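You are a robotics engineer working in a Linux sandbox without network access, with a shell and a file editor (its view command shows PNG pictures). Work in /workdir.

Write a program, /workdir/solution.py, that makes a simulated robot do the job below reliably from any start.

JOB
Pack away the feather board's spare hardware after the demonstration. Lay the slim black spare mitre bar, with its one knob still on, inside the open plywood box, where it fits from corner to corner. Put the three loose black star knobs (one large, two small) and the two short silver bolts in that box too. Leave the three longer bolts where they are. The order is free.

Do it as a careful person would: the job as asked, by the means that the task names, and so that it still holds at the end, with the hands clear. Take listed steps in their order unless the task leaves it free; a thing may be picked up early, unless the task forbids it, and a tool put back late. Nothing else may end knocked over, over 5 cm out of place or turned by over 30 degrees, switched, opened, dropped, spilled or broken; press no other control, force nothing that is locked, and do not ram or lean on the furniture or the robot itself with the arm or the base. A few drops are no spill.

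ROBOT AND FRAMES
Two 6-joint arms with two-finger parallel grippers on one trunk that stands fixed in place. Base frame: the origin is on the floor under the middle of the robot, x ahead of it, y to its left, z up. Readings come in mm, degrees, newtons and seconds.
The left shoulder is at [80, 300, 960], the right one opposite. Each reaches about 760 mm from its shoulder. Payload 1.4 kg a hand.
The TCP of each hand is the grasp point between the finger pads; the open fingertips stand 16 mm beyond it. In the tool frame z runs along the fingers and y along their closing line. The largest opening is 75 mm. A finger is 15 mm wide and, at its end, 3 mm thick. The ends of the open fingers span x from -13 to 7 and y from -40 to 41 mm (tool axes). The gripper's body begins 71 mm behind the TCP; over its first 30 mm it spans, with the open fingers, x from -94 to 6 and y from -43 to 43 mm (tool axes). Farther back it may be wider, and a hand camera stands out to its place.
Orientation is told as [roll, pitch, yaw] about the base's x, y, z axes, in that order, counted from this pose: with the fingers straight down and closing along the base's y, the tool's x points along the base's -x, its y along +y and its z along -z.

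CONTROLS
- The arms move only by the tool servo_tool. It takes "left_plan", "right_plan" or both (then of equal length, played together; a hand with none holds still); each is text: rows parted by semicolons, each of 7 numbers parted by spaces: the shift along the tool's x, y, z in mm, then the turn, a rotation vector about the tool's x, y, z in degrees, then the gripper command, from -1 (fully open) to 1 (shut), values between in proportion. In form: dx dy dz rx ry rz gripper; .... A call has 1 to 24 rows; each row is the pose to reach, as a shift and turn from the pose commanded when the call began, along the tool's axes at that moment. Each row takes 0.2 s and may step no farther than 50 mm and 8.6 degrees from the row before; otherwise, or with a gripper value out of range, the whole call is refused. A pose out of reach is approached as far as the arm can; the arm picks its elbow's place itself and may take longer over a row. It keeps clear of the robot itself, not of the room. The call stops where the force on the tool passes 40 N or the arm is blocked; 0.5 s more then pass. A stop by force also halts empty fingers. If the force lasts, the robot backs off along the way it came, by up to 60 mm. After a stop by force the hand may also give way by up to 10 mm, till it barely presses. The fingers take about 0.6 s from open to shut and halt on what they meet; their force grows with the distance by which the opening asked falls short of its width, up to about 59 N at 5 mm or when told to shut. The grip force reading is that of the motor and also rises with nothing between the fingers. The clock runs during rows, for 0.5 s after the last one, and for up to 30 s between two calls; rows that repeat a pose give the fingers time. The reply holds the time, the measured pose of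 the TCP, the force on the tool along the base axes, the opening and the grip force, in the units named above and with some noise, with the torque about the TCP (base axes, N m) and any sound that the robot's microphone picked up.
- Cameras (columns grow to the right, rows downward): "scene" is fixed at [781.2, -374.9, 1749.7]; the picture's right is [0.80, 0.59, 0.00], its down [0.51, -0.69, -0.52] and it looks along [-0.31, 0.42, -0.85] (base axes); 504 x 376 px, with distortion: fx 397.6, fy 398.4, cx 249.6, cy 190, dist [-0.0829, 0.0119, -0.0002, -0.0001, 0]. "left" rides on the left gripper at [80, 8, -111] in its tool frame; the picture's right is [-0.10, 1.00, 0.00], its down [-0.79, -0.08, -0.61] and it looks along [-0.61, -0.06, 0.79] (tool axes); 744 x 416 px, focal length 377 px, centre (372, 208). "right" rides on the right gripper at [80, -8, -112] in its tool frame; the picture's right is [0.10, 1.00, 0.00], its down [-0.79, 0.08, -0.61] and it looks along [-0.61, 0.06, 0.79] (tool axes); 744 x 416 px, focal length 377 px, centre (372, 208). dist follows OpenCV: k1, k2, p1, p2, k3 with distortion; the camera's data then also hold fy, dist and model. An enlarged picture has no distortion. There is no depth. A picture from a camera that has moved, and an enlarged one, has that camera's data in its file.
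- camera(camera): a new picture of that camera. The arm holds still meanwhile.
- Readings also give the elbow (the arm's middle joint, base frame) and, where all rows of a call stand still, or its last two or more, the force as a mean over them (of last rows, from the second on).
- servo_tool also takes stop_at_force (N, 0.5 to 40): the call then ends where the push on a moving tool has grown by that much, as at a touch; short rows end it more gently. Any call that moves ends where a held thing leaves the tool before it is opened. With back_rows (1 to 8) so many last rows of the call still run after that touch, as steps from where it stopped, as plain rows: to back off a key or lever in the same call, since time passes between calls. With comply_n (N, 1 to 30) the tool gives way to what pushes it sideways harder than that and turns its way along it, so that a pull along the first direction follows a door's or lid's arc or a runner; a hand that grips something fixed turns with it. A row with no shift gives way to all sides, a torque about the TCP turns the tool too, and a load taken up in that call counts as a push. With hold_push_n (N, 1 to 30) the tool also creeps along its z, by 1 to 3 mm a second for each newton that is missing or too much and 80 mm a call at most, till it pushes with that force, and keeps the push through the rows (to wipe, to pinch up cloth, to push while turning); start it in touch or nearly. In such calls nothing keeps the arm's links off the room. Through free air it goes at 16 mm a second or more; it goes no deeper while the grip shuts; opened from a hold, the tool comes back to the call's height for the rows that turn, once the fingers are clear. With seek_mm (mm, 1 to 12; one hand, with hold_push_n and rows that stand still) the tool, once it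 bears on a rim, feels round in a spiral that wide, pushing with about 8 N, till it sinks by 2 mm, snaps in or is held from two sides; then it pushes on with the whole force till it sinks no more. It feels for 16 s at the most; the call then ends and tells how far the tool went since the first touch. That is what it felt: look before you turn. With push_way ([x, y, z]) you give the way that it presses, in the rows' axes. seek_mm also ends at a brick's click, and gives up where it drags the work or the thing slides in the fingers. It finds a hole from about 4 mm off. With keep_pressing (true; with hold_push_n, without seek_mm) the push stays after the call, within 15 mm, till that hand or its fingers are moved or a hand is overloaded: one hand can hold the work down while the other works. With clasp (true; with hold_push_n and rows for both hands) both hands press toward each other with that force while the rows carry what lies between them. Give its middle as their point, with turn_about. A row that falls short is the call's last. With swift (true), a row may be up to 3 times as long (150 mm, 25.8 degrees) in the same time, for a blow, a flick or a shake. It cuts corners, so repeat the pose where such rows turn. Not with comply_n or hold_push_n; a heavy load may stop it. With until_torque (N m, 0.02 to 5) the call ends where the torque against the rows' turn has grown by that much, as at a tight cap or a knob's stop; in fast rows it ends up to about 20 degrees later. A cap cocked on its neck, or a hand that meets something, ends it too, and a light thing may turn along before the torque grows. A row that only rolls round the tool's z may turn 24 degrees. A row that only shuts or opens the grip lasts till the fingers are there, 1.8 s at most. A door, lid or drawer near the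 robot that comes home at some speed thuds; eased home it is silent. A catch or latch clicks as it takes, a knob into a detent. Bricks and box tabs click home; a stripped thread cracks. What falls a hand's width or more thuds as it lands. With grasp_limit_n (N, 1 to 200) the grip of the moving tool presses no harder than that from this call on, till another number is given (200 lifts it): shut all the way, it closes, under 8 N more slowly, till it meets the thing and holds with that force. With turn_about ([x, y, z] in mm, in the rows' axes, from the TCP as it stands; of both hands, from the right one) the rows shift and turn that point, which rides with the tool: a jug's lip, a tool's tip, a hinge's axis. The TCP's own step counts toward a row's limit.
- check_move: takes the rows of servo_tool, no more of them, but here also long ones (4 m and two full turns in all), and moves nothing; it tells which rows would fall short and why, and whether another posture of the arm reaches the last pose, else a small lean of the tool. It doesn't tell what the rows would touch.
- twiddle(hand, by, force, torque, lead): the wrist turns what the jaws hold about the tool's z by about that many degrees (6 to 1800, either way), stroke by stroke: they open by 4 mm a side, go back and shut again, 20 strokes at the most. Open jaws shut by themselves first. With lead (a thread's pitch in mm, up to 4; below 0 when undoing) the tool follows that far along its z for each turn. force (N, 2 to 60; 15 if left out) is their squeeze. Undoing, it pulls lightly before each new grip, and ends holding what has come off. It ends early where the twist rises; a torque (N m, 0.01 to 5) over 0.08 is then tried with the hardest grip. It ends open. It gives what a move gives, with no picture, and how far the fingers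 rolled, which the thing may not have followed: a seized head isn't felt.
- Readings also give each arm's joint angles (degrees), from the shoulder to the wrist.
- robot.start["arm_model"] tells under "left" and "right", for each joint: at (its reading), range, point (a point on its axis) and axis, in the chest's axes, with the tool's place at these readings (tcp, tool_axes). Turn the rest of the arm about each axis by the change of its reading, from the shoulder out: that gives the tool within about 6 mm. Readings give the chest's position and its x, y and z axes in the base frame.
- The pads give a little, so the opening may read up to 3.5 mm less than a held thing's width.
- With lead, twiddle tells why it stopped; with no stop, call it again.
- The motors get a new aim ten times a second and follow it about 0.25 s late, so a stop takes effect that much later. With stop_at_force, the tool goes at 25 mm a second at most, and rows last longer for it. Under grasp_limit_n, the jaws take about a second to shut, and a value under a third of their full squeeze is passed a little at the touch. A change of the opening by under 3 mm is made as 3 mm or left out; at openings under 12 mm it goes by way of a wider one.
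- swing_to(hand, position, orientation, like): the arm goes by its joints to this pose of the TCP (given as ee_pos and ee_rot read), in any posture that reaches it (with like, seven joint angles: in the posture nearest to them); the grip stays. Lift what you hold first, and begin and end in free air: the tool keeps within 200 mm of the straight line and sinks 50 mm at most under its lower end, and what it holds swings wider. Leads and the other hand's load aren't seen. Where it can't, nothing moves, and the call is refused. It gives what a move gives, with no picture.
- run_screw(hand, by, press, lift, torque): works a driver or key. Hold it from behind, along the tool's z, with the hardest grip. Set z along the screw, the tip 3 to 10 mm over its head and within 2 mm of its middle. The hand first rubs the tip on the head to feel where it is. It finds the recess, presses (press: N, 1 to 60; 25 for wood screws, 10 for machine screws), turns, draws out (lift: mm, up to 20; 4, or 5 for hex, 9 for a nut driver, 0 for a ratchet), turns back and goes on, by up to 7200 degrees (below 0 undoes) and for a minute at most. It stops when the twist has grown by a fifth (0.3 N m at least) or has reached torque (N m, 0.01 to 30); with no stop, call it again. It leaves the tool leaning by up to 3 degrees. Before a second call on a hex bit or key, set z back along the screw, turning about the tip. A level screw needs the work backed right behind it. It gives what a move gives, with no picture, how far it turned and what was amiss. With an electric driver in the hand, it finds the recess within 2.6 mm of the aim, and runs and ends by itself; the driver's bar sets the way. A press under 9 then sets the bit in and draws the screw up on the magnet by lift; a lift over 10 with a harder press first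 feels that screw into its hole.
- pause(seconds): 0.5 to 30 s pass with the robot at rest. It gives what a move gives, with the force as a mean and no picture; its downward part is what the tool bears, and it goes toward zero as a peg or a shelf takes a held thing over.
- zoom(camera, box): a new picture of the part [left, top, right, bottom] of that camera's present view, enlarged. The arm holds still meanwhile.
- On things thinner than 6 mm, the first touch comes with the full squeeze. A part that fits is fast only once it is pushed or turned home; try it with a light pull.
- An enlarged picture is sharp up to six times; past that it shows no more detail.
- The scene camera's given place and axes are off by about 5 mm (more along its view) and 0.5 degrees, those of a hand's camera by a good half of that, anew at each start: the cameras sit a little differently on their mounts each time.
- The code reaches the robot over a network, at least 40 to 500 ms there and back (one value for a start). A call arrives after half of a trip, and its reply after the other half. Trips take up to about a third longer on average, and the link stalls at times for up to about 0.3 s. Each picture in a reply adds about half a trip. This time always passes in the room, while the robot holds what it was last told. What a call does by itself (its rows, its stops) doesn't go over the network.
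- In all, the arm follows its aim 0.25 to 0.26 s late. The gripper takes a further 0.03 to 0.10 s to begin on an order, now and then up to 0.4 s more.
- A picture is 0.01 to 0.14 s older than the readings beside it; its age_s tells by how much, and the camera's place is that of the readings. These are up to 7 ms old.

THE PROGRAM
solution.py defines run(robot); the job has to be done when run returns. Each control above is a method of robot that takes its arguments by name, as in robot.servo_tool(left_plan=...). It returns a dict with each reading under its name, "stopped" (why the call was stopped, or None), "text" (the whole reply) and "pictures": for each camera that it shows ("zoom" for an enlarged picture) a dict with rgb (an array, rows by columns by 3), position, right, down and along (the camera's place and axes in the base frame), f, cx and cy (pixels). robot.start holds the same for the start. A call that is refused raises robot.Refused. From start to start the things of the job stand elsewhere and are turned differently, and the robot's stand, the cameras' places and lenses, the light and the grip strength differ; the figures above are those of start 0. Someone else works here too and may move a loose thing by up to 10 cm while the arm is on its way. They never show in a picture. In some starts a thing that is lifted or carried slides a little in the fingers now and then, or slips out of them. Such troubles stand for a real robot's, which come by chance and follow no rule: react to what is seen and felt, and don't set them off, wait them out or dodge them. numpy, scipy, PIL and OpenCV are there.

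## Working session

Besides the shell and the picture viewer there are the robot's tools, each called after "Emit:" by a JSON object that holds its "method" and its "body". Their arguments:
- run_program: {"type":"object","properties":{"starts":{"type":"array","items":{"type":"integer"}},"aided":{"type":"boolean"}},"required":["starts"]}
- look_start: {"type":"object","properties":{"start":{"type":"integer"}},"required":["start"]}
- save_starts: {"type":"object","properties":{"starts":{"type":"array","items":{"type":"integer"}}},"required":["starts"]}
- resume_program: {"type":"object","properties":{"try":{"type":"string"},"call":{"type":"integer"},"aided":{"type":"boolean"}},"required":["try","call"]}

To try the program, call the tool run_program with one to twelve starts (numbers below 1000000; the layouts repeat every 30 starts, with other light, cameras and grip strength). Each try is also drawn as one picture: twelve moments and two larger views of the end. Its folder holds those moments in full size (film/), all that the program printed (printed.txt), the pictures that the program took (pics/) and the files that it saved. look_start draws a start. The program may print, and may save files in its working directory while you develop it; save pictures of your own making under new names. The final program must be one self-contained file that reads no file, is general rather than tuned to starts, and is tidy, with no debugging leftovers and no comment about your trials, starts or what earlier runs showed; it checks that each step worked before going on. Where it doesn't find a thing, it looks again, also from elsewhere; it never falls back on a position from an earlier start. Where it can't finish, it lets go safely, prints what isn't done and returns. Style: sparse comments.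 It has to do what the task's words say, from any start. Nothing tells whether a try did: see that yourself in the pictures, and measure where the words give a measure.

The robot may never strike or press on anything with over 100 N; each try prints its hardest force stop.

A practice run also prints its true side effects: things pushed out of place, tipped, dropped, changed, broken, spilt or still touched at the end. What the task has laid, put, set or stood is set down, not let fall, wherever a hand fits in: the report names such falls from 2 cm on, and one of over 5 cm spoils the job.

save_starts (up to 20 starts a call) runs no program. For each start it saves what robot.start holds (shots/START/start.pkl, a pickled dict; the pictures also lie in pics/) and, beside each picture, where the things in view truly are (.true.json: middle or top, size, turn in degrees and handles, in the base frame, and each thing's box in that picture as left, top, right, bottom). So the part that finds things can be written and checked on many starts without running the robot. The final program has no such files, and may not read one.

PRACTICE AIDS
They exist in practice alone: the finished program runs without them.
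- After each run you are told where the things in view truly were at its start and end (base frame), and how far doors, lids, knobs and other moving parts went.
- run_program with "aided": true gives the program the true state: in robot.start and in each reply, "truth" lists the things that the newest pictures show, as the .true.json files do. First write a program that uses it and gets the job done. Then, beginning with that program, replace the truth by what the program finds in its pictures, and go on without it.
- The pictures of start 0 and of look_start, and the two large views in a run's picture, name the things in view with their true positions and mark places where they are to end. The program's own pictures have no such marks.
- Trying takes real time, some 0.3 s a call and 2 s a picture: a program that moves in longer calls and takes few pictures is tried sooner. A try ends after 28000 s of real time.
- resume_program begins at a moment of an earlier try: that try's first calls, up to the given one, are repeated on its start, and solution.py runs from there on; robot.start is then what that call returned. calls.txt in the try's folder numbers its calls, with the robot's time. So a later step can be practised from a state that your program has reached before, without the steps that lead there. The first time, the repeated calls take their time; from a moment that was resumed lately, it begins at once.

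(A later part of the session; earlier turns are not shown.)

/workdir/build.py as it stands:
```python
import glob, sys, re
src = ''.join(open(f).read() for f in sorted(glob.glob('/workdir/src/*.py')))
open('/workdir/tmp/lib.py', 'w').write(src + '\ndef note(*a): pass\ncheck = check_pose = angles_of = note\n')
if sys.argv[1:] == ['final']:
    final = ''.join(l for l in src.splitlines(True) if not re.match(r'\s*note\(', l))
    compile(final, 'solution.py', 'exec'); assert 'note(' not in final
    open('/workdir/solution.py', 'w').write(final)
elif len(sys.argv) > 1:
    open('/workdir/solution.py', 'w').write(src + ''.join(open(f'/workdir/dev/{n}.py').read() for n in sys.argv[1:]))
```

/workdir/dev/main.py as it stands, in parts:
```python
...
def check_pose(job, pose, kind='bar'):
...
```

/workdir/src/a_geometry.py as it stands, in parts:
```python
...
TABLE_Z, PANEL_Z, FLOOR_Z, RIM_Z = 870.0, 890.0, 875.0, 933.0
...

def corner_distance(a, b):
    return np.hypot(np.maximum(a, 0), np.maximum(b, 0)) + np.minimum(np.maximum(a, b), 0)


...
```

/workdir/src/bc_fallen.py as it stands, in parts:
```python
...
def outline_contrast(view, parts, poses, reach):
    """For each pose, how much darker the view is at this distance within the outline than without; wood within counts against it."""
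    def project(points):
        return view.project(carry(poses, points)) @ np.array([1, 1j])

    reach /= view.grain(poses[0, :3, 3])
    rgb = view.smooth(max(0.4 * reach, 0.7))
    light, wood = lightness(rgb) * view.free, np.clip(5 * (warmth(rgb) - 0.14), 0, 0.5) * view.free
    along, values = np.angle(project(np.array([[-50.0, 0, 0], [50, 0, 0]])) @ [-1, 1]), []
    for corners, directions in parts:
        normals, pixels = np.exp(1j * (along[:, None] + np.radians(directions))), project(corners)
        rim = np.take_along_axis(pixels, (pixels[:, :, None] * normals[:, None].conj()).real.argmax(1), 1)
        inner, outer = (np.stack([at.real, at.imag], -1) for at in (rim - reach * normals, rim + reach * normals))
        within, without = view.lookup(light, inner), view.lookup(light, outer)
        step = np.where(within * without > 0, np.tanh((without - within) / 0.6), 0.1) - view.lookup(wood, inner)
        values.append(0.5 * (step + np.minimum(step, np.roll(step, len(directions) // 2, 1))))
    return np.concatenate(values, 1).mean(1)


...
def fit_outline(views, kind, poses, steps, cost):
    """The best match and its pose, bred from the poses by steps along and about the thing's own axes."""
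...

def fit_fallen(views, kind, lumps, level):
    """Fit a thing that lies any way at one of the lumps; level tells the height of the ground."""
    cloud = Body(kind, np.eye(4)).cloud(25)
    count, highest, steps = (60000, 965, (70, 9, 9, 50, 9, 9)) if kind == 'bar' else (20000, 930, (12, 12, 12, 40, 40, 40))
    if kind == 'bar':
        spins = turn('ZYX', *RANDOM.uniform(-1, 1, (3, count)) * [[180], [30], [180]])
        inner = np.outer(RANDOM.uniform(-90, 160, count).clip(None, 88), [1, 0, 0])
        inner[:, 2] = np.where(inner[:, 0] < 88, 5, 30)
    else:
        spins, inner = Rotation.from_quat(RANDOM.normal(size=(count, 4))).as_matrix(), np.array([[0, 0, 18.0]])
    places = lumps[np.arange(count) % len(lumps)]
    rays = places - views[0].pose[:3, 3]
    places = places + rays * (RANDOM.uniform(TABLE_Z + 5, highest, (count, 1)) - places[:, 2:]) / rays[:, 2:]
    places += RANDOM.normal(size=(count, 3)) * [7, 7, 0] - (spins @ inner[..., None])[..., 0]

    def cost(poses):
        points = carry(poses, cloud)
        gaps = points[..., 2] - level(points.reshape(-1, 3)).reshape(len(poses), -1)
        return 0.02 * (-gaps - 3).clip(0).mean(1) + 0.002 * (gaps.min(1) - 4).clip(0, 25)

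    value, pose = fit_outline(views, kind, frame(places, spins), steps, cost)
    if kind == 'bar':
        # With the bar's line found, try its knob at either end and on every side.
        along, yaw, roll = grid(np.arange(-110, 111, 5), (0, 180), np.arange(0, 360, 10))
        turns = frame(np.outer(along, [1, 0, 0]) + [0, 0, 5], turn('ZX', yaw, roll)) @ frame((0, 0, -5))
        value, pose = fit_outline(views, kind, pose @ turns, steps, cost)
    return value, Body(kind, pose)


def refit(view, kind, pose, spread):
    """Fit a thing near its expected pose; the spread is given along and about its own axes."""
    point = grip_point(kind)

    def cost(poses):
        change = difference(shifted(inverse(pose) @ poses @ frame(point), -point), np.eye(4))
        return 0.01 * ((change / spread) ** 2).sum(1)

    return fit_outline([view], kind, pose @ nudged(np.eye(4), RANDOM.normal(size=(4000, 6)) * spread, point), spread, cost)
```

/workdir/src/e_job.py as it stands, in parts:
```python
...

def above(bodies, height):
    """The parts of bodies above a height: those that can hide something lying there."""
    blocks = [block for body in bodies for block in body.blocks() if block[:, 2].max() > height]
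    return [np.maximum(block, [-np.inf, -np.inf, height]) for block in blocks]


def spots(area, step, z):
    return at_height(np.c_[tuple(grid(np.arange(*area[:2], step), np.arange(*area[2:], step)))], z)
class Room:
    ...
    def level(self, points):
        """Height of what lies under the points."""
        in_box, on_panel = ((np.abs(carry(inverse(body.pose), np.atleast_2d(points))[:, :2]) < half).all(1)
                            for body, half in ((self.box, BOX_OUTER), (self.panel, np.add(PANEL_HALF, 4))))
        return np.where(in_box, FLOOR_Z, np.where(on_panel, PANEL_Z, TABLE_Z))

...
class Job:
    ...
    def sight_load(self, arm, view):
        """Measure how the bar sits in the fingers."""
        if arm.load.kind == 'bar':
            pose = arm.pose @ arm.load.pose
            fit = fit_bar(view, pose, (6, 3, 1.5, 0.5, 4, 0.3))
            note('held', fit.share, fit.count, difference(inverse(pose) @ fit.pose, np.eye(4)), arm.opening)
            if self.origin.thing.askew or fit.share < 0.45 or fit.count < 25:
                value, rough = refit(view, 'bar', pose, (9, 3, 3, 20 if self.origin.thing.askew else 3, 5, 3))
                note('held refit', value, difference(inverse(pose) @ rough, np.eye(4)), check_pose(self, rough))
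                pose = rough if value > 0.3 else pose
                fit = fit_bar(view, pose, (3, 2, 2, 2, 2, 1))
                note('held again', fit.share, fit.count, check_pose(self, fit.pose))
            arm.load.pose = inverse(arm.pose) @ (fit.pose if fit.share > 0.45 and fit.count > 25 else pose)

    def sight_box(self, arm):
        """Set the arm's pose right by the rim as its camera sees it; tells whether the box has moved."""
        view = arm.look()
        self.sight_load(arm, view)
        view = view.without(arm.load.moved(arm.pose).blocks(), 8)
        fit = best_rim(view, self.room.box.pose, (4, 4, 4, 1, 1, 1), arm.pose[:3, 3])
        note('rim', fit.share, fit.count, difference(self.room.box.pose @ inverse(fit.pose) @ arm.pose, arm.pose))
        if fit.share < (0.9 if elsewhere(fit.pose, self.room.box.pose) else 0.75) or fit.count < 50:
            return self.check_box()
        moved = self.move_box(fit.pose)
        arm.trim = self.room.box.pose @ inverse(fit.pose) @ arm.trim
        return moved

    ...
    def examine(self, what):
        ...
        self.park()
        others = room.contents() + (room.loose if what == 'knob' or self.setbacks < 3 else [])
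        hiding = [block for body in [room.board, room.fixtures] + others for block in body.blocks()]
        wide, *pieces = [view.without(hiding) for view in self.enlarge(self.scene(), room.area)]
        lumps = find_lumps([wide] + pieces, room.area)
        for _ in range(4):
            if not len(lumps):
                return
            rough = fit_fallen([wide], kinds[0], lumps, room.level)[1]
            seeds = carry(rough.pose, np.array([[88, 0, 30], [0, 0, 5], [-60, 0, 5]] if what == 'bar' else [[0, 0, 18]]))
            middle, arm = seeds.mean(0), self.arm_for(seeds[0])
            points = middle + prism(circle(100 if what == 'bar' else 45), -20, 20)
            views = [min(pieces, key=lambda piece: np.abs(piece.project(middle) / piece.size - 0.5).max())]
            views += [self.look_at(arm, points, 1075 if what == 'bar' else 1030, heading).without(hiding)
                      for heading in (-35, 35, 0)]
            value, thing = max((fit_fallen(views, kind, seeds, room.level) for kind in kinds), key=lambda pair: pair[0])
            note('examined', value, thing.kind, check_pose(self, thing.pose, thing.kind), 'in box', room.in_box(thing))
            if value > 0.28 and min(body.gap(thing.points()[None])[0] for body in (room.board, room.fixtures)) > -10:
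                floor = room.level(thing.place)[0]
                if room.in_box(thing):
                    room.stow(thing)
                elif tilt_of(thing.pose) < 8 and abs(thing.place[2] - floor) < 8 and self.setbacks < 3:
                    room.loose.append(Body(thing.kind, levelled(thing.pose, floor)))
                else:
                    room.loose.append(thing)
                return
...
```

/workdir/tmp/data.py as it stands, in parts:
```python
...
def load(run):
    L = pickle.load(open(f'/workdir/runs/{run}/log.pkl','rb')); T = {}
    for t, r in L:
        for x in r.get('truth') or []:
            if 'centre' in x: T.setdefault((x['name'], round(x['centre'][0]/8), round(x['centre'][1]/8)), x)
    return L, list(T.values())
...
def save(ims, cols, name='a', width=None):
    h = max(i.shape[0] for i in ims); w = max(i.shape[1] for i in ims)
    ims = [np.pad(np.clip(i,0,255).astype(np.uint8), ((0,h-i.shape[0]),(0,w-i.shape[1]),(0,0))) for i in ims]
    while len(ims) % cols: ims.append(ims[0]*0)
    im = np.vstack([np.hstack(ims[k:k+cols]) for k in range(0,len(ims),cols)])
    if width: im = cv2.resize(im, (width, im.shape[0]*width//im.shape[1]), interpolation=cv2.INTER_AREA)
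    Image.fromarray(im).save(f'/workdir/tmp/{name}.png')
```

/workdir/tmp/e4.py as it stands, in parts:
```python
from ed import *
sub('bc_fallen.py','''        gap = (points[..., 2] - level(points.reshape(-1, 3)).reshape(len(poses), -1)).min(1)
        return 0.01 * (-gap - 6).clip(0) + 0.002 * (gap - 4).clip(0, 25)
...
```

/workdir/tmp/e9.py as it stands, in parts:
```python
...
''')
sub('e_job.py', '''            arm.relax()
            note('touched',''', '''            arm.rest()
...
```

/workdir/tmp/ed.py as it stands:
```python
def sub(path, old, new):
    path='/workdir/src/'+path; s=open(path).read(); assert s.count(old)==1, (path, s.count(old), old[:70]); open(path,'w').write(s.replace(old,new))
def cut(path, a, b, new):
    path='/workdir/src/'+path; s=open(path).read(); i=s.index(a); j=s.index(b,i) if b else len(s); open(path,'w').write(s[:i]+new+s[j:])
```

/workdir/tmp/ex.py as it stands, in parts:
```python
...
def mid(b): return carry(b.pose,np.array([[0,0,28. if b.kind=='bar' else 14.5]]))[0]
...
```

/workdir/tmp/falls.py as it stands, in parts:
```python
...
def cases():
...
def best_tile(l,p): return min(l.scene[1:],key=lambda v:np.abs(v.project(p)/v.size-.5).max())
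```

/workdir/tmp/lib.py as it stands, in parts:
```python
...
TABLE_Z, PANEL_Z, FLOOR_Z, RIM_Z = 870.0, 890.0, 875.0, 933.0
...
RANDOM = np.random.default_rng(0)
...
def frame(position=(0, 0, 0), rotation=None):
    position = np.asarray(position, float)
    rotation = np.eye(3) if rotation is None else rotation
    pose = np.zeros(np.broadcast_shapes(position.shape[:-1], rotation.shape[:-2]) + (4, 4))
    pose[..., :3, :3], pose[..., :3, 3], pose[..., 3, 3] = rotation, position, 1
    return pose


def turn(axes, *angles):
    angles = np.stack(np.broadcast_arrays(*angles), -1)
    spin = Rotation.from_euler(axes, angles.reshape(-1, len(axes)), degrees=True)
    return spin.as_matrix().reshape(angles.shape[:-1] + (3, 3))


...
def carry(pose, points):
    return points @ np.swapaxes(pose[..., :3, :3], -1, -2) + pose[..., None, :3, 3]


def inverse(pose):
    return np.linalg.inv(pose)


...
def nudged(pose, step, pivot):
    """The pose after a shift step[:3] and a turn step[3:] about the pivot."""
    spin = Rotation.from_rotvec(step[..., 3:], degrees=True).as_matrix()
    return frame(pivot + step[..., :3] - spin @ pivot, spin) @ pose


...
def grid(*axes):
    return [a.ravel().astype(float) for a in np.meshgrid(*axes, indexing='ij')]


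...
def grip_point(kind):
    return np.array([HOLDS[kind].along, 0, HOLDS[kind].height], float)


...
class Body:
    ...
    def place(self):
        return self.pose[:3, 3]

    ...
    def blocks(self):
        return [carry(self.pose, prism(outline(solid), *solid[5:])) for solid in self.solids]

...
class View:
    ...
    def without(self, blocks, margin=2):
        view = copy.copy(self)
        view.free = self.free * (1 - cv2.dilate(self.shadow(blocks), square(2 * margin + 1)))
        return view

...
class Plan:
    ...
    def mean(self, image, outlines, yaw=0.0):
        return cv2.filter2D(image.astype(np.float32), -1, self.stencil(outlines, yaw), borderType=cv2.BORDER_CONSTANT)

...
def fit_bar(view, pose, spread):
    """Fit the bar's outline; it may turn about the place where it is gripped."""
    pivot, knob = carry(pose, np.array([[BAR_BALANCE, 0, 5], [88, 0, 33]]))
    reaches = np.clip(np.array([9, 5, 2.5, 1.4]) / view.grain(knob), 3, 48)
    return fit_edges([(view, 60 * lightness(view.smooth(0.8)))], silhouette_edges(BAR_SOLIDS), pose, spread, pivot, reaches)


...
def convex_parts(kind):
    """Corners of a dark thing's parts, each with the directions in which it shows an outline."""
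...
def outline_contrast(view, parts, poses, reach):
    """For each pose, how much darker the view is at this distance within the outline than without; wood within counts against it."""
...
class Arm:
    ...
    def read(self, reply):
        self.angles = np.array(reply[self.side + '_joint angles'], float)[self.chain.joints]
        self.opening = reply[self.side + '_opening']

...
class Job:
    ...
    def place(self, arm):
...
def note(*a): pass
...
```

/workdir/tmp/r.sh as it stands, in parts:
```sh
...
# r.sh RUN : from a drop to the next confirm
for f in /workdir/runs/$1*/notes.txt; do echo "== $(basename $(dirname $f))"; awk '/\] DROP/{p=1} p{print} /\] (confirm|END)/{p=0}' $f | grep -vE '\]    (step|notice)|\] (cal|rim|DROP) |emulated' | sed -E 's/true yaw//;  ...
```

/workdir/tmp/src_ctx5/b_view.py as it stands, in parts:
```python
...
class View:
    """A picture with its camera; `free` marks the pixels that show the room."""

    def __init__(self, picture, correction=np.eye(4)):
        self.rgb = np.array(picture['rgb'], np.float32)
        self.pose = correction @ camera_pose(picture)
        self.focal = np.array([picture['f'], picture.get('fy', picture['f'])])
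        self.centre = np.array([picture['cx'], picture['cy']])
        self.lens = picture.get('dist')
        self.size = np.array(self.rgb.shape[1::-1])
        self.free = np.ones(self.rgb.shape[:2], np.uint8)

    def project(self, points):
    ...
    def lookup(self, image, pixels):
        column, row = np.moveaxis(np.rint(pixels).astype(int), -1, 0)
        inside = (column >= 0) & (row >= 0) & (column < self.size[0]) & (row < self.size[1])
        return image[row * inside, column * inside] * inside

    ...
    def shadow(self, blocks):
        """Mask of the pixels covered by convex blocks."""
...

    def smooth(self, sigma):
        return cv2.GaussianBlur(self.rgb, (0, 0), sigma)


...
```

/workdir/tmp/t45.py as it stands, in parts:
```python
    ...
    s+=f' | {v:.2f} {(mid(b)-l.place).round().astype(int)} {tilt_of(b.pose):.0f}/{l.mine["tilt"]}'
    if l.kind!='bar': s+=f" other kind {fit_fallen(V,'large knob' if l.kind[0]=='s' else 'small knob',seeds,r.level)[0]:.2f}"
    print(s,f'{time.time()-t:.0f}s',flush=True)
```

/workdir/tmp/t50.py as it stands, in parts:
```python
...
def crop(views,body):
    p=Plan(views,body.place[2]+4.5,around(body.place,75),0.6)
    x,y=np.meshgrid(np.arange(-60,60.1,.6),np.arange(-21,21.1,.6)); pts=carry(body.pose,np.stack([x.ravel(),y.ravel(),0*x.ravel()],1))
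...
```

```bash
cd /workdir/tmp && cat > e5.py <<'E'
from ed import *
cut('bc_fallen.py','def fit_fallen(','def refit(','''def poses_at(lumps, kind, view):
    """Random poses of a thing that has some part of it where the view shows one of the lumps."""
    count, highest = (60000, 965) if kind == 'bar' else (20000, 930)
    if kind == 'bar':
        spins = turn('ZYX', *RANDOM.uniform(-1, 1, (3, count)) * [[180], [30], [180]])
        inner = np.outer(RANDOM.uniform(-90, 160, count).clip(None, 88), [1, 0, 0])
        inner[:, 2] = np.where(inner[:, 0] < 88, 5, 30)
    else:
        spins, inner = Rotation.from_quat(RANDOM.normal(size=(count, 4))).as_matrix(), np.array([[0, 0, 18.0]])
    places = lumps[np.arange(count) % len(lumps)]
    rays = places - view.pose[:3, 3]
    places = places + rays * (RANDOM.uniform(TABLE_Z + 5, highest, (count, 1)) - places[:, 2:]) / rays[:, 2:]
    return frame(places + RANDOM.normal(size=(count, 3)) * [7, 7, 0] - (spins @ inner[..., None])[..., 0], spins)


def poses_near(pose, kind, spread, count):
    """Random poses; the spread is given along and about the thing's own axes."""
    return pose @ nudged(np.eye(4), RANDOM.normal(size=(count, 6)) * spread, grip_point(kind))


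def fit_fallen(views, kind, poses, level):
    """Fit a thing that lies any way, starting from the poses; level tells the height of the ground."""
    cloud = Body(kind, np.eye(4)).cloud(25)
    steps = (70, 9, 9, 50, 9, 9) if kind == 'bar' else (12, 12, 12, 40, 40, 40)

    def cost(poses):
        points = carry(poses, cloud)
        gaps = points[..., 2] - level(points.reshape(-1, 3)).reshape(len(poses), -1)
        return 0.02 * (-gaps - 3).clip(0).mean(1) + 0.002 * (gaps.min(1) - 4).clip(0, 25)

    value, pose = fit_outline(views, kind, poses, steps, cost)
    if kind == 'bar':
        # With the bar's line found, try its knob at either end and on every side.
        along, yaw, roll = grid(np.arange(-110, 111, 5), (0, 180), np.arange(0, 360, 10))
        turns = frame(np.outer(along, [1, 0, 0]) + [0, 0, 5], turn('ZX', yaw, roll)) @ frame((0, 0, -5))
        value, pose = fit_outline(views, kind, pose @ turns, steps, cost)
    return value, Body(kind, pose)


''')
sub('bc_fallen.py','''    return fit_outline([view], kind, pose @ nudged(np.eye(4), RANDOM.normal(size=(4000, 6)) * spread, point), spread, cost)''','''    return fit_outline([view], kind, poses_near(pose, kind, spread, 4000), spread, cost)''')
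sub('bc_fallen.py','''    """Fit a thing near its expected pose; the spread is given along and about its own axes."""''','''    """Fit a thing near its expected pose."""''')
sub('e_job.py','''fit_fallen([wide], kinds[0], lumps, room.level)[1]''','''fit_fallen([wide], kinds[0], poses_at(lumps, kinds[0], wide), room.level)[1]''')
sub('e_job.py','''            value, thing = max((fit_fallen(views, kind, seeds, room.level) for kind in kinds), key=lambda pair: pair[0])
''','''            starts = [(kind, poses_at(seeds, kind, wide)) for kind in kinds]
            starts += [('bar', poses_near(rough.pose, 'bar', (15, 15, 15, 90, 8, 8), 30000))] * (what == 'bar')
            value, thing = max((fit_fallen(views, *start, room.level) for start in starts), key=lambda pair: pair[0])
''')
E
python3 e5.py && cd .. && python3 build.py && cd tmp && python3 - <<'E'
import re
for f in ('ex.py','t45.py'):
    s=open(f).read()
    k="'bar'" if f=='ex.py' else 'l.kind'
    s=s.replace(f"fit_fallen(views[:1],{k},lumps,r.level)",f"fit_fallen(views[:1],{k},poses_at(lumps,{k},views[0]),r.level)")
    s=s.replace(f"v,b=fit_fallen(V,{k},seeds,r.level)",f"R=[fit_fallen(V,{k},p,r.level) for p in [poses_at(seeds,{k},views[0])]+[poses_near(b.pose,'bar',(15,15,15,90,8,8),30000)]*({k}=='bar')]; v,b=max(R,key=lambda p:p[0]); s+=str([round(float(x[0]),2) for x in R])")
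    s=s.replace("""fit_fallen(V,'large knob' if l.kind[0]=='s' else 'small knob',seeds,r.level)""","""fit_fallen(V,(o:='large knob' if l.kind[0]=='s' else 'small knob'),poses_at(seeds,o,views[0]),r.level)""")
    if f=='t45.py': s+="\n    if sys.argv[1:] and len(sys.argv[1])>1: save([crop(x,l.place,150,[b],400) for x in V]+[crop(x,l.place,150,[],400) for x in V],4)\n"
    open(f,'w').write(s)
E
python3 ex.py 030_start37; python3 t45.py 44b
```

```text
67 scene 0.50 [ 0  3 -5] 154 yaw 177[0.31, 0.32] | 0.32 [-2  2  1] 147/147 25s 533 MB
73 scene 0.49 [-2  2 -5] 156 yaw 178[0.23, 0.28] | 0.28 [-2  2  0] 148/147 29s 558 MB
79 scene 0.49 [0 5 3] 157 yaw 180[0.32, 0.32] | 0.32 [-1  2 -1] 148/147 26s 582 MB
85 scene 0.49 [-2  4 -1] 157 yaw 180[0.32, 0.32] | 0.32 [ 0  3 -2] 149/147 26s 607 MB
146 scene 0.46 [ 2 12 23] 19 yaw -175[0.22, 0.22] | 0.22 [72  0 30] 30/147 25s 631 MB
152 scene 0.49 [-1  5  2] 157 yaw 180[0.29, 0.29] | 0.29 [-2  0 -1] 139/147 24s 656 MB
158 scene 0.45 [ 3 17 32] 23 yaw -174[0.33, 0.32] | 0.33 [-1  2  0] 148/147 27s 680 MB
44b scene 0.50 [23 -7 31] 21[0.24, 0.24] | 0.24 [ 67 -14   1] 24/0 28s
```

View /workdir/tmp/a.png

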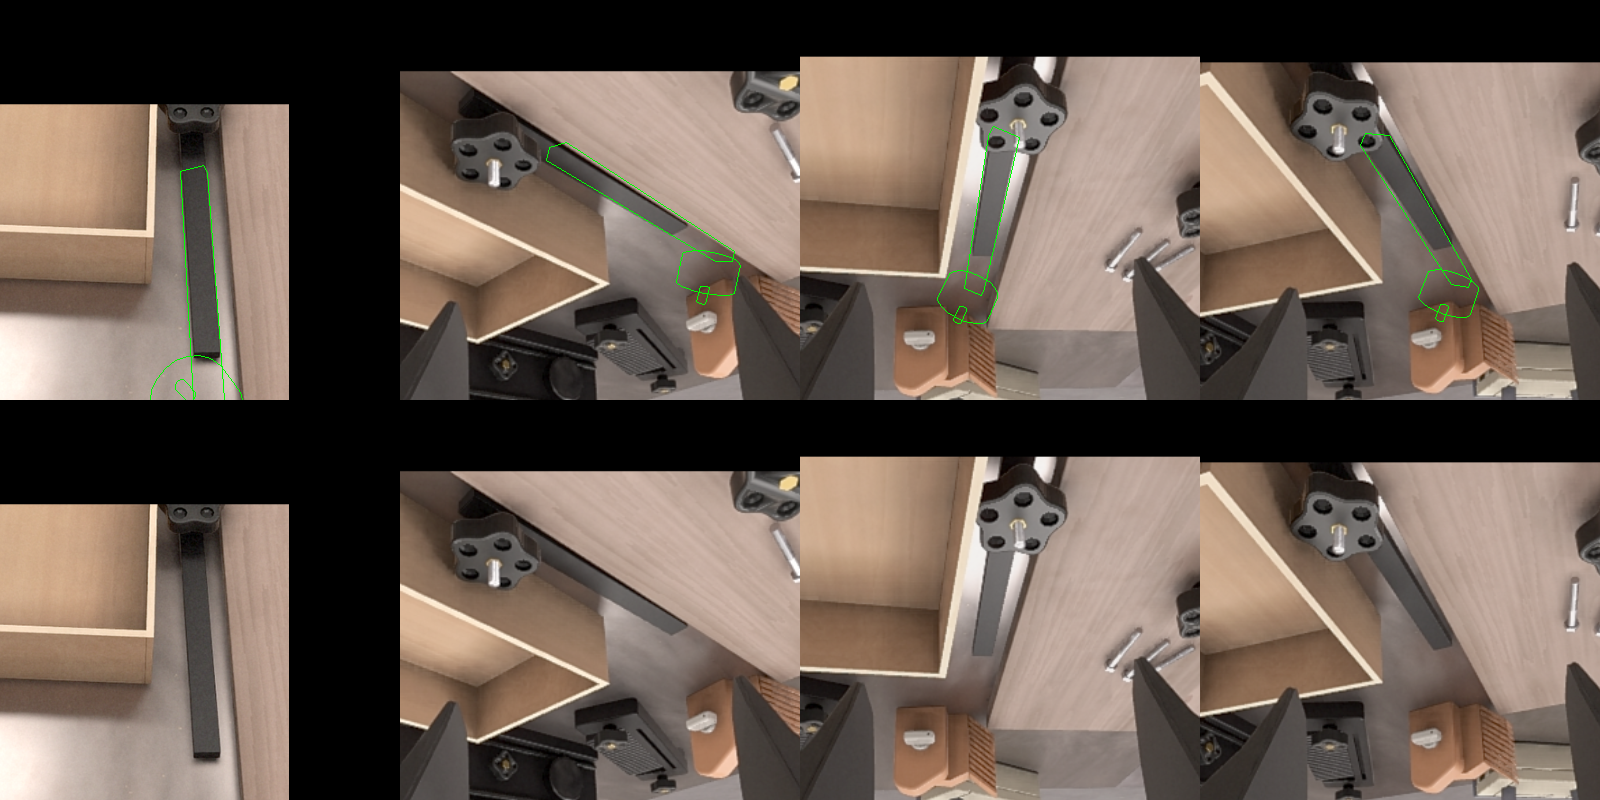

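```bash
cd /workdir/tmp && cat > t61.py <<'E'
from ex import *
for l in cases():
    if l.name not in sys.argv[1:]: continue
    r=l.room; print(l.name,l.mine, [(b.kind,b.place.round()) for b in r.loose])
    hide=[b for body in [r.board,r.fixtures]+[x for x in r.loose if x.kind!='bar'] for b in body.blocks()]
    V=[v.without(hide) for v in [best_tile(l,l.place)]+l.hand]
    P=[]
    for yaw in (0,180):
      for roll in {l.mine['tilt'],-l.mine['tilt']}:
        p=frame(l.place,turn('ZYX',l.mine['yaw']+yaw,0,roll))@frame((0,0,-28))
        P.append(fit_outline(V,'bar',poses_near(p,'bar',[5,5,5,5,5,3],4000),(5,5,5,5,3,3),lambda p:0))
    v,true=max(P,key=lambda p:p[0]); print(v,mid(Body('bar',true))-l.place)
    for reach in (7,5,4,2.5): print(reach,[round(float(outline_contrast(x,convex_parts('bar'),true[None],reach)[0]),2) for x in V])
    for x in V: x.rgb=x.rgb*(0.5+0.5*x.free[...,None])
    ims=globals().get('ims',[])+[crop(x,l.place,150,[Body('bar',true)],330) for x in V]
save(ims,4)
E
python3 t61.py 44b 41b 47b
```

```text
41b {'name': 'spare mitre bar', 'centre': [567.0, 112.0, 898.0], 'size': [215.0, 19.0, 56.0], 'yaw': 175.0, 'tilt': 0, 'foot_top_z': [870.0, 926.0]} [('small knob', array([ 604., -314.,  870.])), ('small knob', array([569., 332., 890.]))]
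0.036125537 [-2.89 -1.29 -1.89]
7 [-0.41, 0.26, 0.41, 0.24]
5 [-0.31, 0.16, 0.36, 0.19]
4 [-0.23, 0.11, 0.33, 0.16]
2.5 [-0.18, -0.03, 0.27, 0.09]
44b {'name': 'spare mitre bar', 'centre': [570.0, 165.0, 898.0], 'size': [215.0, 19.0, 56.0], 'yaw': 179.0, 'tilt': 0, 'foot_top_z': [870.0, 926.0]} [('small knob', array([495., 399., 890.])), ('small knob', array([ 455., -238.,  870.]))]
0.25171557 [ 0.15 -1.63 -2.43]
7 [0.37, 0.28, 0.46, 0.38]
5 [0.36, 0.09, 0.43, 0.35]
4 [0.37, 0.01, 0.39, 0.31]
2.5 [0.39, -0.09, 0.41, 0.29]
47b {'name': 'spare mitre bar', 'centre': [563.0, 98.0, 890.0], 'size': [215.0, 19.0, 56.0], 'yaw': 133.0, 'tilt': 146, 'foot_top_z': [831.0, 948.0]} [('small knob', array([ 587., -372.,  870.])), ('small knob', array([497., 268., 890.]))]
0.34610587 [-2.5  -1.17 -1.54]
7 [0.37, 0.44, 0.53, 0.47]
5 [0.33, 0.45, 0.58, 0.44]
4 [0.31, 0.42, 0.55, 0.41]
2.5 [0.24, 0.34, 0.47, 0.34]
```

View /workdir/tmp/a.png

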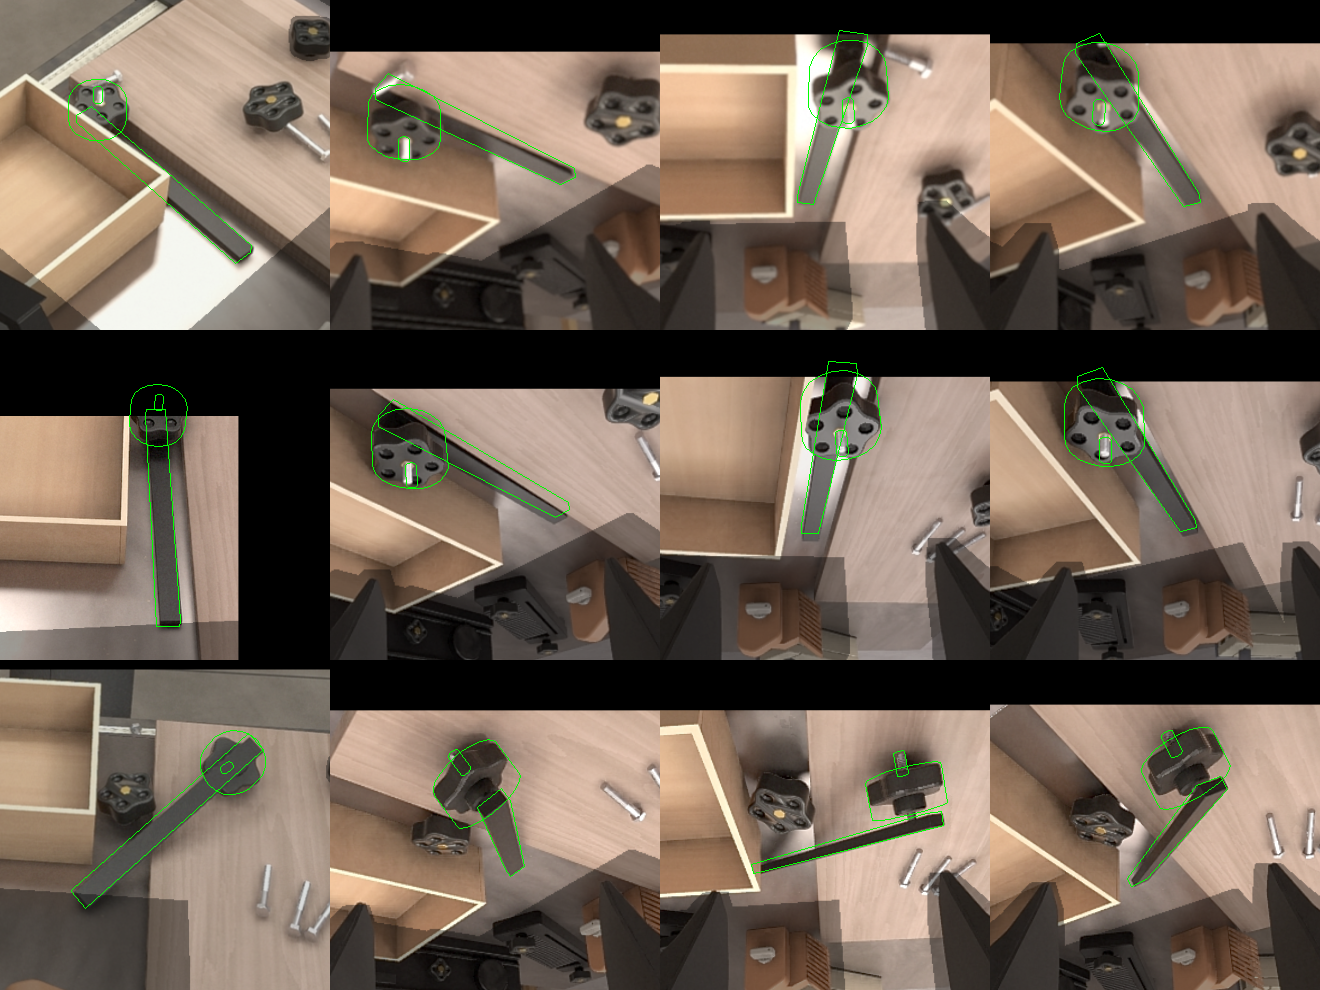

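```bash
cd /workdir/tmp && cat > e6.py <<'E'
from ed import *
sub('b_view.py','''    """A picture with its camera; `free` marks the pixels that show the room."""
''','''    """A picture with its camera.

    `free` marks the pixels that show the room, and `cover` tells below which height things are hidden there.
    """
''')
sub('b_view.py','''        self.free = np.ones(self.rgb.shape[:2], np.uint8)
''','''        self.free, self.cover = np.ones(self.rgb.shape[:2], np.uint8), np.zeros(self.rgb.shape[:2])
''')
sub('b_view.py','''    def smooth(self, sigma):''','''    def past(self, bodies):
        view = copy.copy(self)
        view.cover = np.max([z * self.shadow(above(bodies, z)) for z in np.arange(TABLE_Z + 4, RIM_Z, 5)], 0)
        return view

    def smooth(self, sigma):''')
s='''def above(bodies, height):
    """The parts of bodies above a height: those that can hide something lying there."""
    blocks = [block for body in bodies for block in body.blocks() if block[:, 2].max() > height]
    return [np.maximum(block, [-np.inf, -np.inf, height]) for block in blocks]


'''
sub('e_job.py',s,'')
sub('a_geometry.py','def corner_distance(',s+'def corner_distance(')
sub('bc_fallen.py','''        step = np.where(within * without > 0, np.tanh((without - within) / 0.6), 0.1) - view.lookup(wood, inner)
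''','''        seen = (within * without > 0) & (view.lookup(view.cover, inner) < carry(poses, corners.mean(0)[None])[..., 2])
        step = np.where(seen, np.tanh((without - within) / 0.6) - view.lookup(wood, inner), 0.1)
''')
sub('bc_fallen.py','''"""For each pose, how much darker the view is at this distance within the outline than without; wood within counts against it."""''','''"""For each pose, how much darker the view is at this distance within the outline than without, less wood within."""''')
sub('e_job.py','''            starts = [(kind, poses_at''','''            views = [view.past([room.box, room.panel]) for view in views]
            starts = [(kind, poses_at''')
sub('e_job.py','''fit_fallen([wide], kinds[0],''','''fit_fallen([wide.past([room.box, room.panel])], kinds[0],''')
E
python3 e6.py && cd .. && python3 build.py && cd tmp && sed -i 's/v.without(hide) for/v.without(hide).past([r.box,r.panel]) for/' ex.py t45.py t61.py && python3 t61.py 44b 41b 47b | cut -c1-100; python3 t45.py
```

```text
41b {'name': 'spare mitre bar', 'centre': [567.0, 112.0, 898.0], 'size': [215.0, 19.0, 56.0], 'yaw':
0.15881267 [-3.19 -1.8  -3.12]
7 [0.12, 0.26, 0.39, 0.27]
5 [0.16, 0.23, 0.37, 0.23]
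4 [0.17, 0.16, 0.35, 0.18]
2.5 [0.15, 0.09, 0.27, 0.13]
44b {'name': 'spare mitre bar', 'centre': [570.0, 165.0, 898.0], 'size': [215.0, 19.0, 56.0], 'yaw':
0.31551003 [ 1.05 -1.71 -1.39]
7 [0.38, 0.32, 0.44, 0.4]
5 [0.38, 0.21, 0.43, 0.41]
4 [0.39, 0.14, 0.41, 0.38]
2.5 [0.39, 0.1, 0.41, 0.36]
47b {'name': 'spare mitre bar', 'centre': [563.0, 98.0, 890.0], 'size': [215.0, 19.0, 56.0], 'yaw': 
0.3485618 [-2.15 -0.95 -1.57]
7 [0.37, 0.45, 0.55, 0.47]
5 [0.35, 0.46, 0.59, 0.44]
4 [0.33, 0.42, 0.56, 0.41]
2.5 [0.27, 0.3, 0.47, 0.35]
30l scene 0.38 [-131  209   -9] 32[0.21] | 0.21 [-134  215   -8] 46/90 other kind 0.24 9s
30s scene 0.47 [-224  235    4] 81[0.24] | 0.24 [-222  231    8] 70/51 other kind 0.21 8s
31l scene 0.45 [-2  3 -9] 70[0.45] | 0.45 [ 1 -2  0] 93/90 other kind 0.41 8s
31b scene 0.39 [ 2 -3  9] 106[0.45, 0.46] | 0.46 [-1 -1 -1] 99/108 28s
35l scene 0.75 [15 -7 -3] 7[0.41] | 0.41 [ 1  0 -4] 142/172 other kind 0.44 7s
35b scene 0.73 [-2  2 -3] 59[0.49, 0.49] | 0.49 [-1  1 -3] 61/58 30s
35s scene 0.84 [ 7 -4  9] 26[0.59] | 0.59 [ 3 -9 -1] 9/0 other kind 0.29 7s
38b scene 0.48 [44 18 17] 124[0.28, 0.27] | 0.28 [1 4 0] 4/0 29s
41l scene 0.40 [-2  7 -7] 23[0.46] | 0.46 [-3  7 -4] 21/18 other kind 0.36 8s
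41b scene 0.39 [-52 -61  50] 120[0.14, 0.14] | 0.14 [ -17 -127  183] 67/0 29s
41s scene 0.44 [-122   95   -3] 137[0.24] | 0.24 [-145   95  -16] 49/51 other kind 0.21 8s
44l scene 0.51 [ 3 -2 -5] 3[0.46] | 0.46 [ 5 -6 -1] 1/0 other kind 0.36 7s
44b scene 0.49 [-2 -2  2] 6[0.31, 0.31] | 0.31 [ 1 -1 -1] 1/0 29s
44s scene 0.46 [-26 -53  -8] 150[0.21] | 0.21 [-44 -27 -23] 63/180 other kind 0.22 8s
47l scene 0.54 [18 -3 13] 24[0.43] | 0.43 [ 2 -1 -1] 20/17 other kind 0.27 9s
47b scene 0.46 [-118  -54   71] 39[0.16, 0.17] | 0.17 [177 -58 317] 42/146 32s
52l scene 0.58 [17 -7  4] 89[0.35] | 0.35 [  0   3 -15] 8/180 other kind 0.38 9s
52b scene 0.52 [23  4 20] 105[0.36, 0.14] | 0.36 [-3  0 -1] 159/160 33s
52s scene 0.50 [2 0 6] 56[0.63] | 0.63 [ 2 -1  6] 51/51 other kind 0.27 8s
56l scene 0.53 [19  9 10] 61[0.28] | 0.28 [-3 13 -2] 116/154 other kind 0.31 9s
56b scene 0.58 [-15  19  43] 87[0.39, 0.23] | 0.39 [-1 -4  1] 62/58 31s
56s scene 0.47 [-1 -3 -1] 8[0.53] | 0.53 [-1  5  5] 10/0 other kind 0.28 9s
```

```bash
cd /workdir/tmp && cat > e7.py <<'E'
from ed import *
cut('e_job.py','''            if self.origin.thing.askew or fit.share < 0.45''','''    def sight_box(''','''            if self.origin.thing.askew or fit.share < 0.45 or fit.count < 25:
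                rough = refit(view, 'bar', pose, (9, 3, 3, 20 if self.origin.thing.askew else 3, 5, 3))[1]
                fit = max((fit_bar(view, start, (3, 2, 2, 2, 2, 1)) for start in (fit.pose, rough)), key=lambda fit: fit.count)
                note('held again', fit.share, fit.count, check_pose(self, fit.pose))
            if fit.share > 0.45 and fit.count > 25:
                arm.load.pose = inverse(arm.pose) @ fit.pose

''')
sub('e_job.py','if value > 0.28 and','if value > 0.26 and')
E
python3 e7.py && cd .. && python3 build.py rec main drop dropcfg short
```

```text
(no output)
```

Emit:
{"method": "run_program", "body": {"starts": [31], "aided": true}}

```text
start 31: the program ran to its end; ended at 790 s after 277 calls; force stops 0; side effects: none; picture: runs/031_start31/film.png
truly, at the start (base frame, mm): spare mitre bar middle [589.0, 177.0, 918.0], turned 144.0 degrees; plywood box top [506.0, -27.0, 875.0], turned 94.0 degrees; large star knob middle [577.0, 260.0, 905.0], turned 110.0 degrees; plywood box middle [506.0, -27.0, 901.0], turned 94.0 degrees; small four-lobed knob middle [462.0, -278.0, 883.0], turned 138.0 degrees; small four-lobed knob middle [448.0, 324.0, 903.0], turned 105.0 degrees; short hex bolt middle [462.0, 153.0, 894.0], turned 179.0 degrees; short hex bolt middle [452.0, -168.0, 874.0], turned -180.0 degrees; fence lock lever middle [277.0, 488.0, 772.0], turned to -0.0 degrees (shut 0.0, open 70.0); threaded star knob middle [518.0, 228.0, 918.0], turned 144.0 degrees; tall board far knob middle [570.0, -177.0, 1013.0], turned to 0.0 degrees (shut 0.0, open 270.0); tall board comb middle [696.0, -212.0, 939.0], slid to 0.0 (shut 0.0, open 9.0); tall board side knob middle [675.0, -154.0, 930.0],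 turned to 0.0 degrees (shut 0.0, open 270.0); walnut panel middle [627.0, 258.0, 880.0], turned 88.0 degrees; tall black feather board middle [697.0, -177.0, 944.0], turned -180.0 degrees; hold-down arm middle [672.0, -179.0, 1041.0], turned to -0.0 degrees (shut 0.0, open 60.0)
truly, at the end (base frame, mm): spare mitre bar middle [535.0, 95.0, 916.0], turned 131.0 degrees; plywood box top [506.0, -27.0, 875.0], turned 94.0 degrees; large star knob middle [577.0, 260.0, 905.0], turned 110.0 degrees; plywood box middle [506.0, -27.0, 901.0], turned 94.0 degrees; small four-lobed knob middle [462.0, -278.0, 883.0], turned 138.0 degrees; small four-lobed knob middle [448.0, 324.0, 903.0], turned 105.0 degrees; short hex bolt middle [441.0, 154.0, 895.0], turned -170.0 degrees; short hex bolt middle [452.0, -168.0, 874.0], turned -180.0 degrees; fence lock lever middle [277.0, 488.0, 772.0], turned to -0.0 degrees (shut 0.0, open 70.0); threaded star knob middle [478.0, 161.0, 918.0], turned 131.0 degrees; plywood board middle [594.0, 603.0, 879.0], turned 90.0 degrees; tall board far knob middle [570.0, -177.0, 1013.0], turned to 0.0 degrees (shut 0.0, open 270.0); walnut panel middle [627.0, 258.0, 880.0], turned 88.0 degrees
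truly, parts that move: fence lock lever turns from 0 (shut) to 70 (open) degrees: -0 at the start, -0 to -0 on the way, -0 at the end; tall board far knob turns from 0 (shut) to 270 (open) degrees: 0 at the start, 0 to 0 on the way, 0 at the end; tall board comb slides from 0 (shut) to 9 (open) mm: 0 at the start, 0 to 0 on the way, 0 at the end; tall board side knob turns from 0 (shut) to 270 (open) degrees: 0 at the start, 0 to 0 on the way, 0 at the end; hold-down arm turns from 0 (shut) to 60 (open) degrees: -0 at the start, -0 to -0 on the way, -0 at the end; tall board near knob turns from 0 (shut) to 270 (open) degrees: 0 at the start, 0 to 0 on the way, 0 at the end; small board magnet knob turns from 0 (shut) to 180 (open) degrees: -0 at the start, -0 to -0 on the way, -0 at the end; rip fence slides from -90 (shut) to 360 (open) mm: 0 at the start, 0 to 0 on the way, 0 at the end
Setback: stopped in row 6 (left hand): the held thing left the tool; the commanded pose is now the measured one
Setback: emulated slip
Setback: the bar has moved
Setback: the bar has moved
Setback: the bar has moved
Setback: the bar has moved
Setback: the bar has moved
Setback: the bar has moved
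Setback: the bar has moved
Not done, not seen to be in the box: 1 bar.
```

```bash
cd /workdir && grep -vE '\]    (step|notice)|\] (cal|rim) ' runs/031_start31/notes.txt | sed -E 's/true yaw//; s/\. / /g; s/\.\]/]/g' | tr -s ' ' | cut -c1-135 | sed -n 8,62p
```

```text
[41] short t: 53.1 left_ee_pos: [548.3, 209.8, 960.1] left_ee_rot: [1.3, -30.1, -38.6] left_contact_force: [0.9, -1.1, 0.1] left_moment
[41] TROUBLE stopped in row 6 (left hand): the held thing left the tool; the commanded pose is now the measured one
[58] examined 0.37 bar [571 189 917] tilt 1/0 err [ 5 3 -1] knob [4 3 1] in box False
[60] bar fit 0.86 179
[61] grasp bar [570 189 890] yaw 146 err [4.3 2.7] 146 tilt 0 z [890.0, 946.0] cost 4 [-34 30 0] 36.24 [37]
[65] bar fit 0.77 128
[65] aim [-3.7 -1.8 0 ] -0.24 [567 187 890] yaw 145 err [0.6 0.9] 146 tilt 0 z [890.0, 946.0]
[74] touched [ 2.8 -0.5 2.9 -0.5 -1.7 0 ]
[76] gripped 17.5 [ 1.7 -3.7 -0.3 -1 -1.5 -0.2]
[79] held 0.68 51 [-3.7 -0.6 -1.1 -0.1 1.7 -0.1] 17.5
[80] DROP bar 0.67 [536.7 55.4 961.2]
[83] FELL [([535.0, 95.0, 916.0], 178, [885.0, 947.0])]
[83] TROUBLE emulated slip
[109] examined 0.27 bar [367 -19 865] tilt 126/178 err [-168 -114 -51] knob [-117 -267 -45] in box False
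[110] grasp bar [390 -19 881] yaw -94 cost 31 [86 30 -6] 34.01 [54.9]
[113] aim askew 0.1 [ 5 -4.4 -1.4]
[113] TROUBLE the bar has moved
[130] examined 0.2 bar [400 195 931] tilt 26/178 err [-135 100 15] knob [ 1 4 -12] in box False
[136] examined 0.31 bar [539 99 916] tilt 178/178 err [ 4 4 -0] knob [4 5 0] in box False
[137] grasp bar [540 99 944] yaw 130 err [5.1 3.7] 131 tilt 178 z [885.0, 947.0] cost 6 [-50 42 -0] 44.76 [51.4]
[141] aim askew 0.11 [ 2.8 -1.9 -0.5]
[141] TROUBLE the bar has moved
[157] examined 0.27 bar [538 99 916] tilt 177/178 err [3 4 0] knob [3 4 1] in box False
[158] grasp bar [539 99 944] yaw 131 err [4.4 3.8] 131 tilt 178 z [885.0, 947.0] cost 8 [-49 42 0] 49.89 [52.3]
[161] aim askew 0.12 [ 0.3 -0.9 -1 ]
[161] TROUBLE the bar has moved
[177] examined 0.24 bar [538 99 916] tilt 176/178 err [ 3 4 -0] knob [ 3 5 -1] in box False
[183] examined 0.25 bar [539 98 916] tilt 176/178 err [4 3 0] knob [4 4 0] in box False
[189] examined 0.26 bar [538 99 917] tilt 176/178 err [3 4 1] knob [ 3 5 -0] in box False
[190] grasp bar [540 100 945] yaw 130 err [4.8 5.4] 131 tilt 178 z [885.0, 947.0] cost 5 [-50 43 -0] 51.07 [53.6]
[193] aim askew 0.12 [ 1.1 0 -2.1]
[193] TROUBLE the bar has moved
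[209] examined 0.28 bar [538 99 916] tilt 178/178 err [3 4 0] knob [ 3 4 -0] in box False
[210] grasp bar [539 99 944] yaw 131 err [4.4 3.9] 131 tilt 178 z [885.0, 947.0] cost 8 [-49 42 1] 47.33 [53.6]
[213] aim askew 0.09 [-1.1 0.2 1.2]
[213] TROUBLE the bar has moved
[229] examined 0.15 bar [ 492 -223 950] tilt 108/178 err [ -43 -318 34] knob [ -26 -425 -35] in box False
[236] examined 0.26 bar [538 99 916] tilt 177/178 err [3 4 0] knob [ 3 5 -0] in box False
[242] examined 0.34 bar [538 99 915] tilt 175/178 err [ 3 4 -1] knob [ 3 5 -1] in box False
[243] grasp bar [540 100 943] yaw 130 err [5.2 4.6] 131 tilt 178 z [885.0, 947.0] cost 6 [-50 42 0] 39.58 [51.6]
[247] aim askew 0.12 [ 0.7 0.3 -1.9]
[247] TROUBLE the bar has moved
[263] examined 0.24 bar [537 100 915] tilt 176/178 err [ 2 5 -1] knob [ 3 6 -0] in box False
[269] examined 0.34 bar [539 99 917] tilt 179/178 err [4 4 1] knob [3 5 1] in box False
[270] grasp bar [539 99 945] yaw 131 err [4.3 3.8] 131 tilt 178 z [885.0, 947.0] cost 5 [-49 42 0] 42.44 [52.9]
[274] aim askew 0.12 [-0.6 0 -0.2]
[274] TROUBLE the bar has moved
[277] END 1 bar
```

```bash
cd /workdir/tmp && python3 looks.py 031 141 153 155 157 raw
```

```text
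[15, 18, 21, 24, 30, 54, 56, 58, 60, 65, 79, 96, 99, 102, 105, 107, 109, 113, 126, 128, 130, 132, 134, 136, 141, 153, 155, 157, 161, 173, 175, 177, 179, 181, 183, 185, 187, 189, 193, 205, 207, 209, 213, 225, 227, 229, 232, 234, 236, 238, 240, 242, 247, 259, 261, 263, 265, 267, 269, 274]
```

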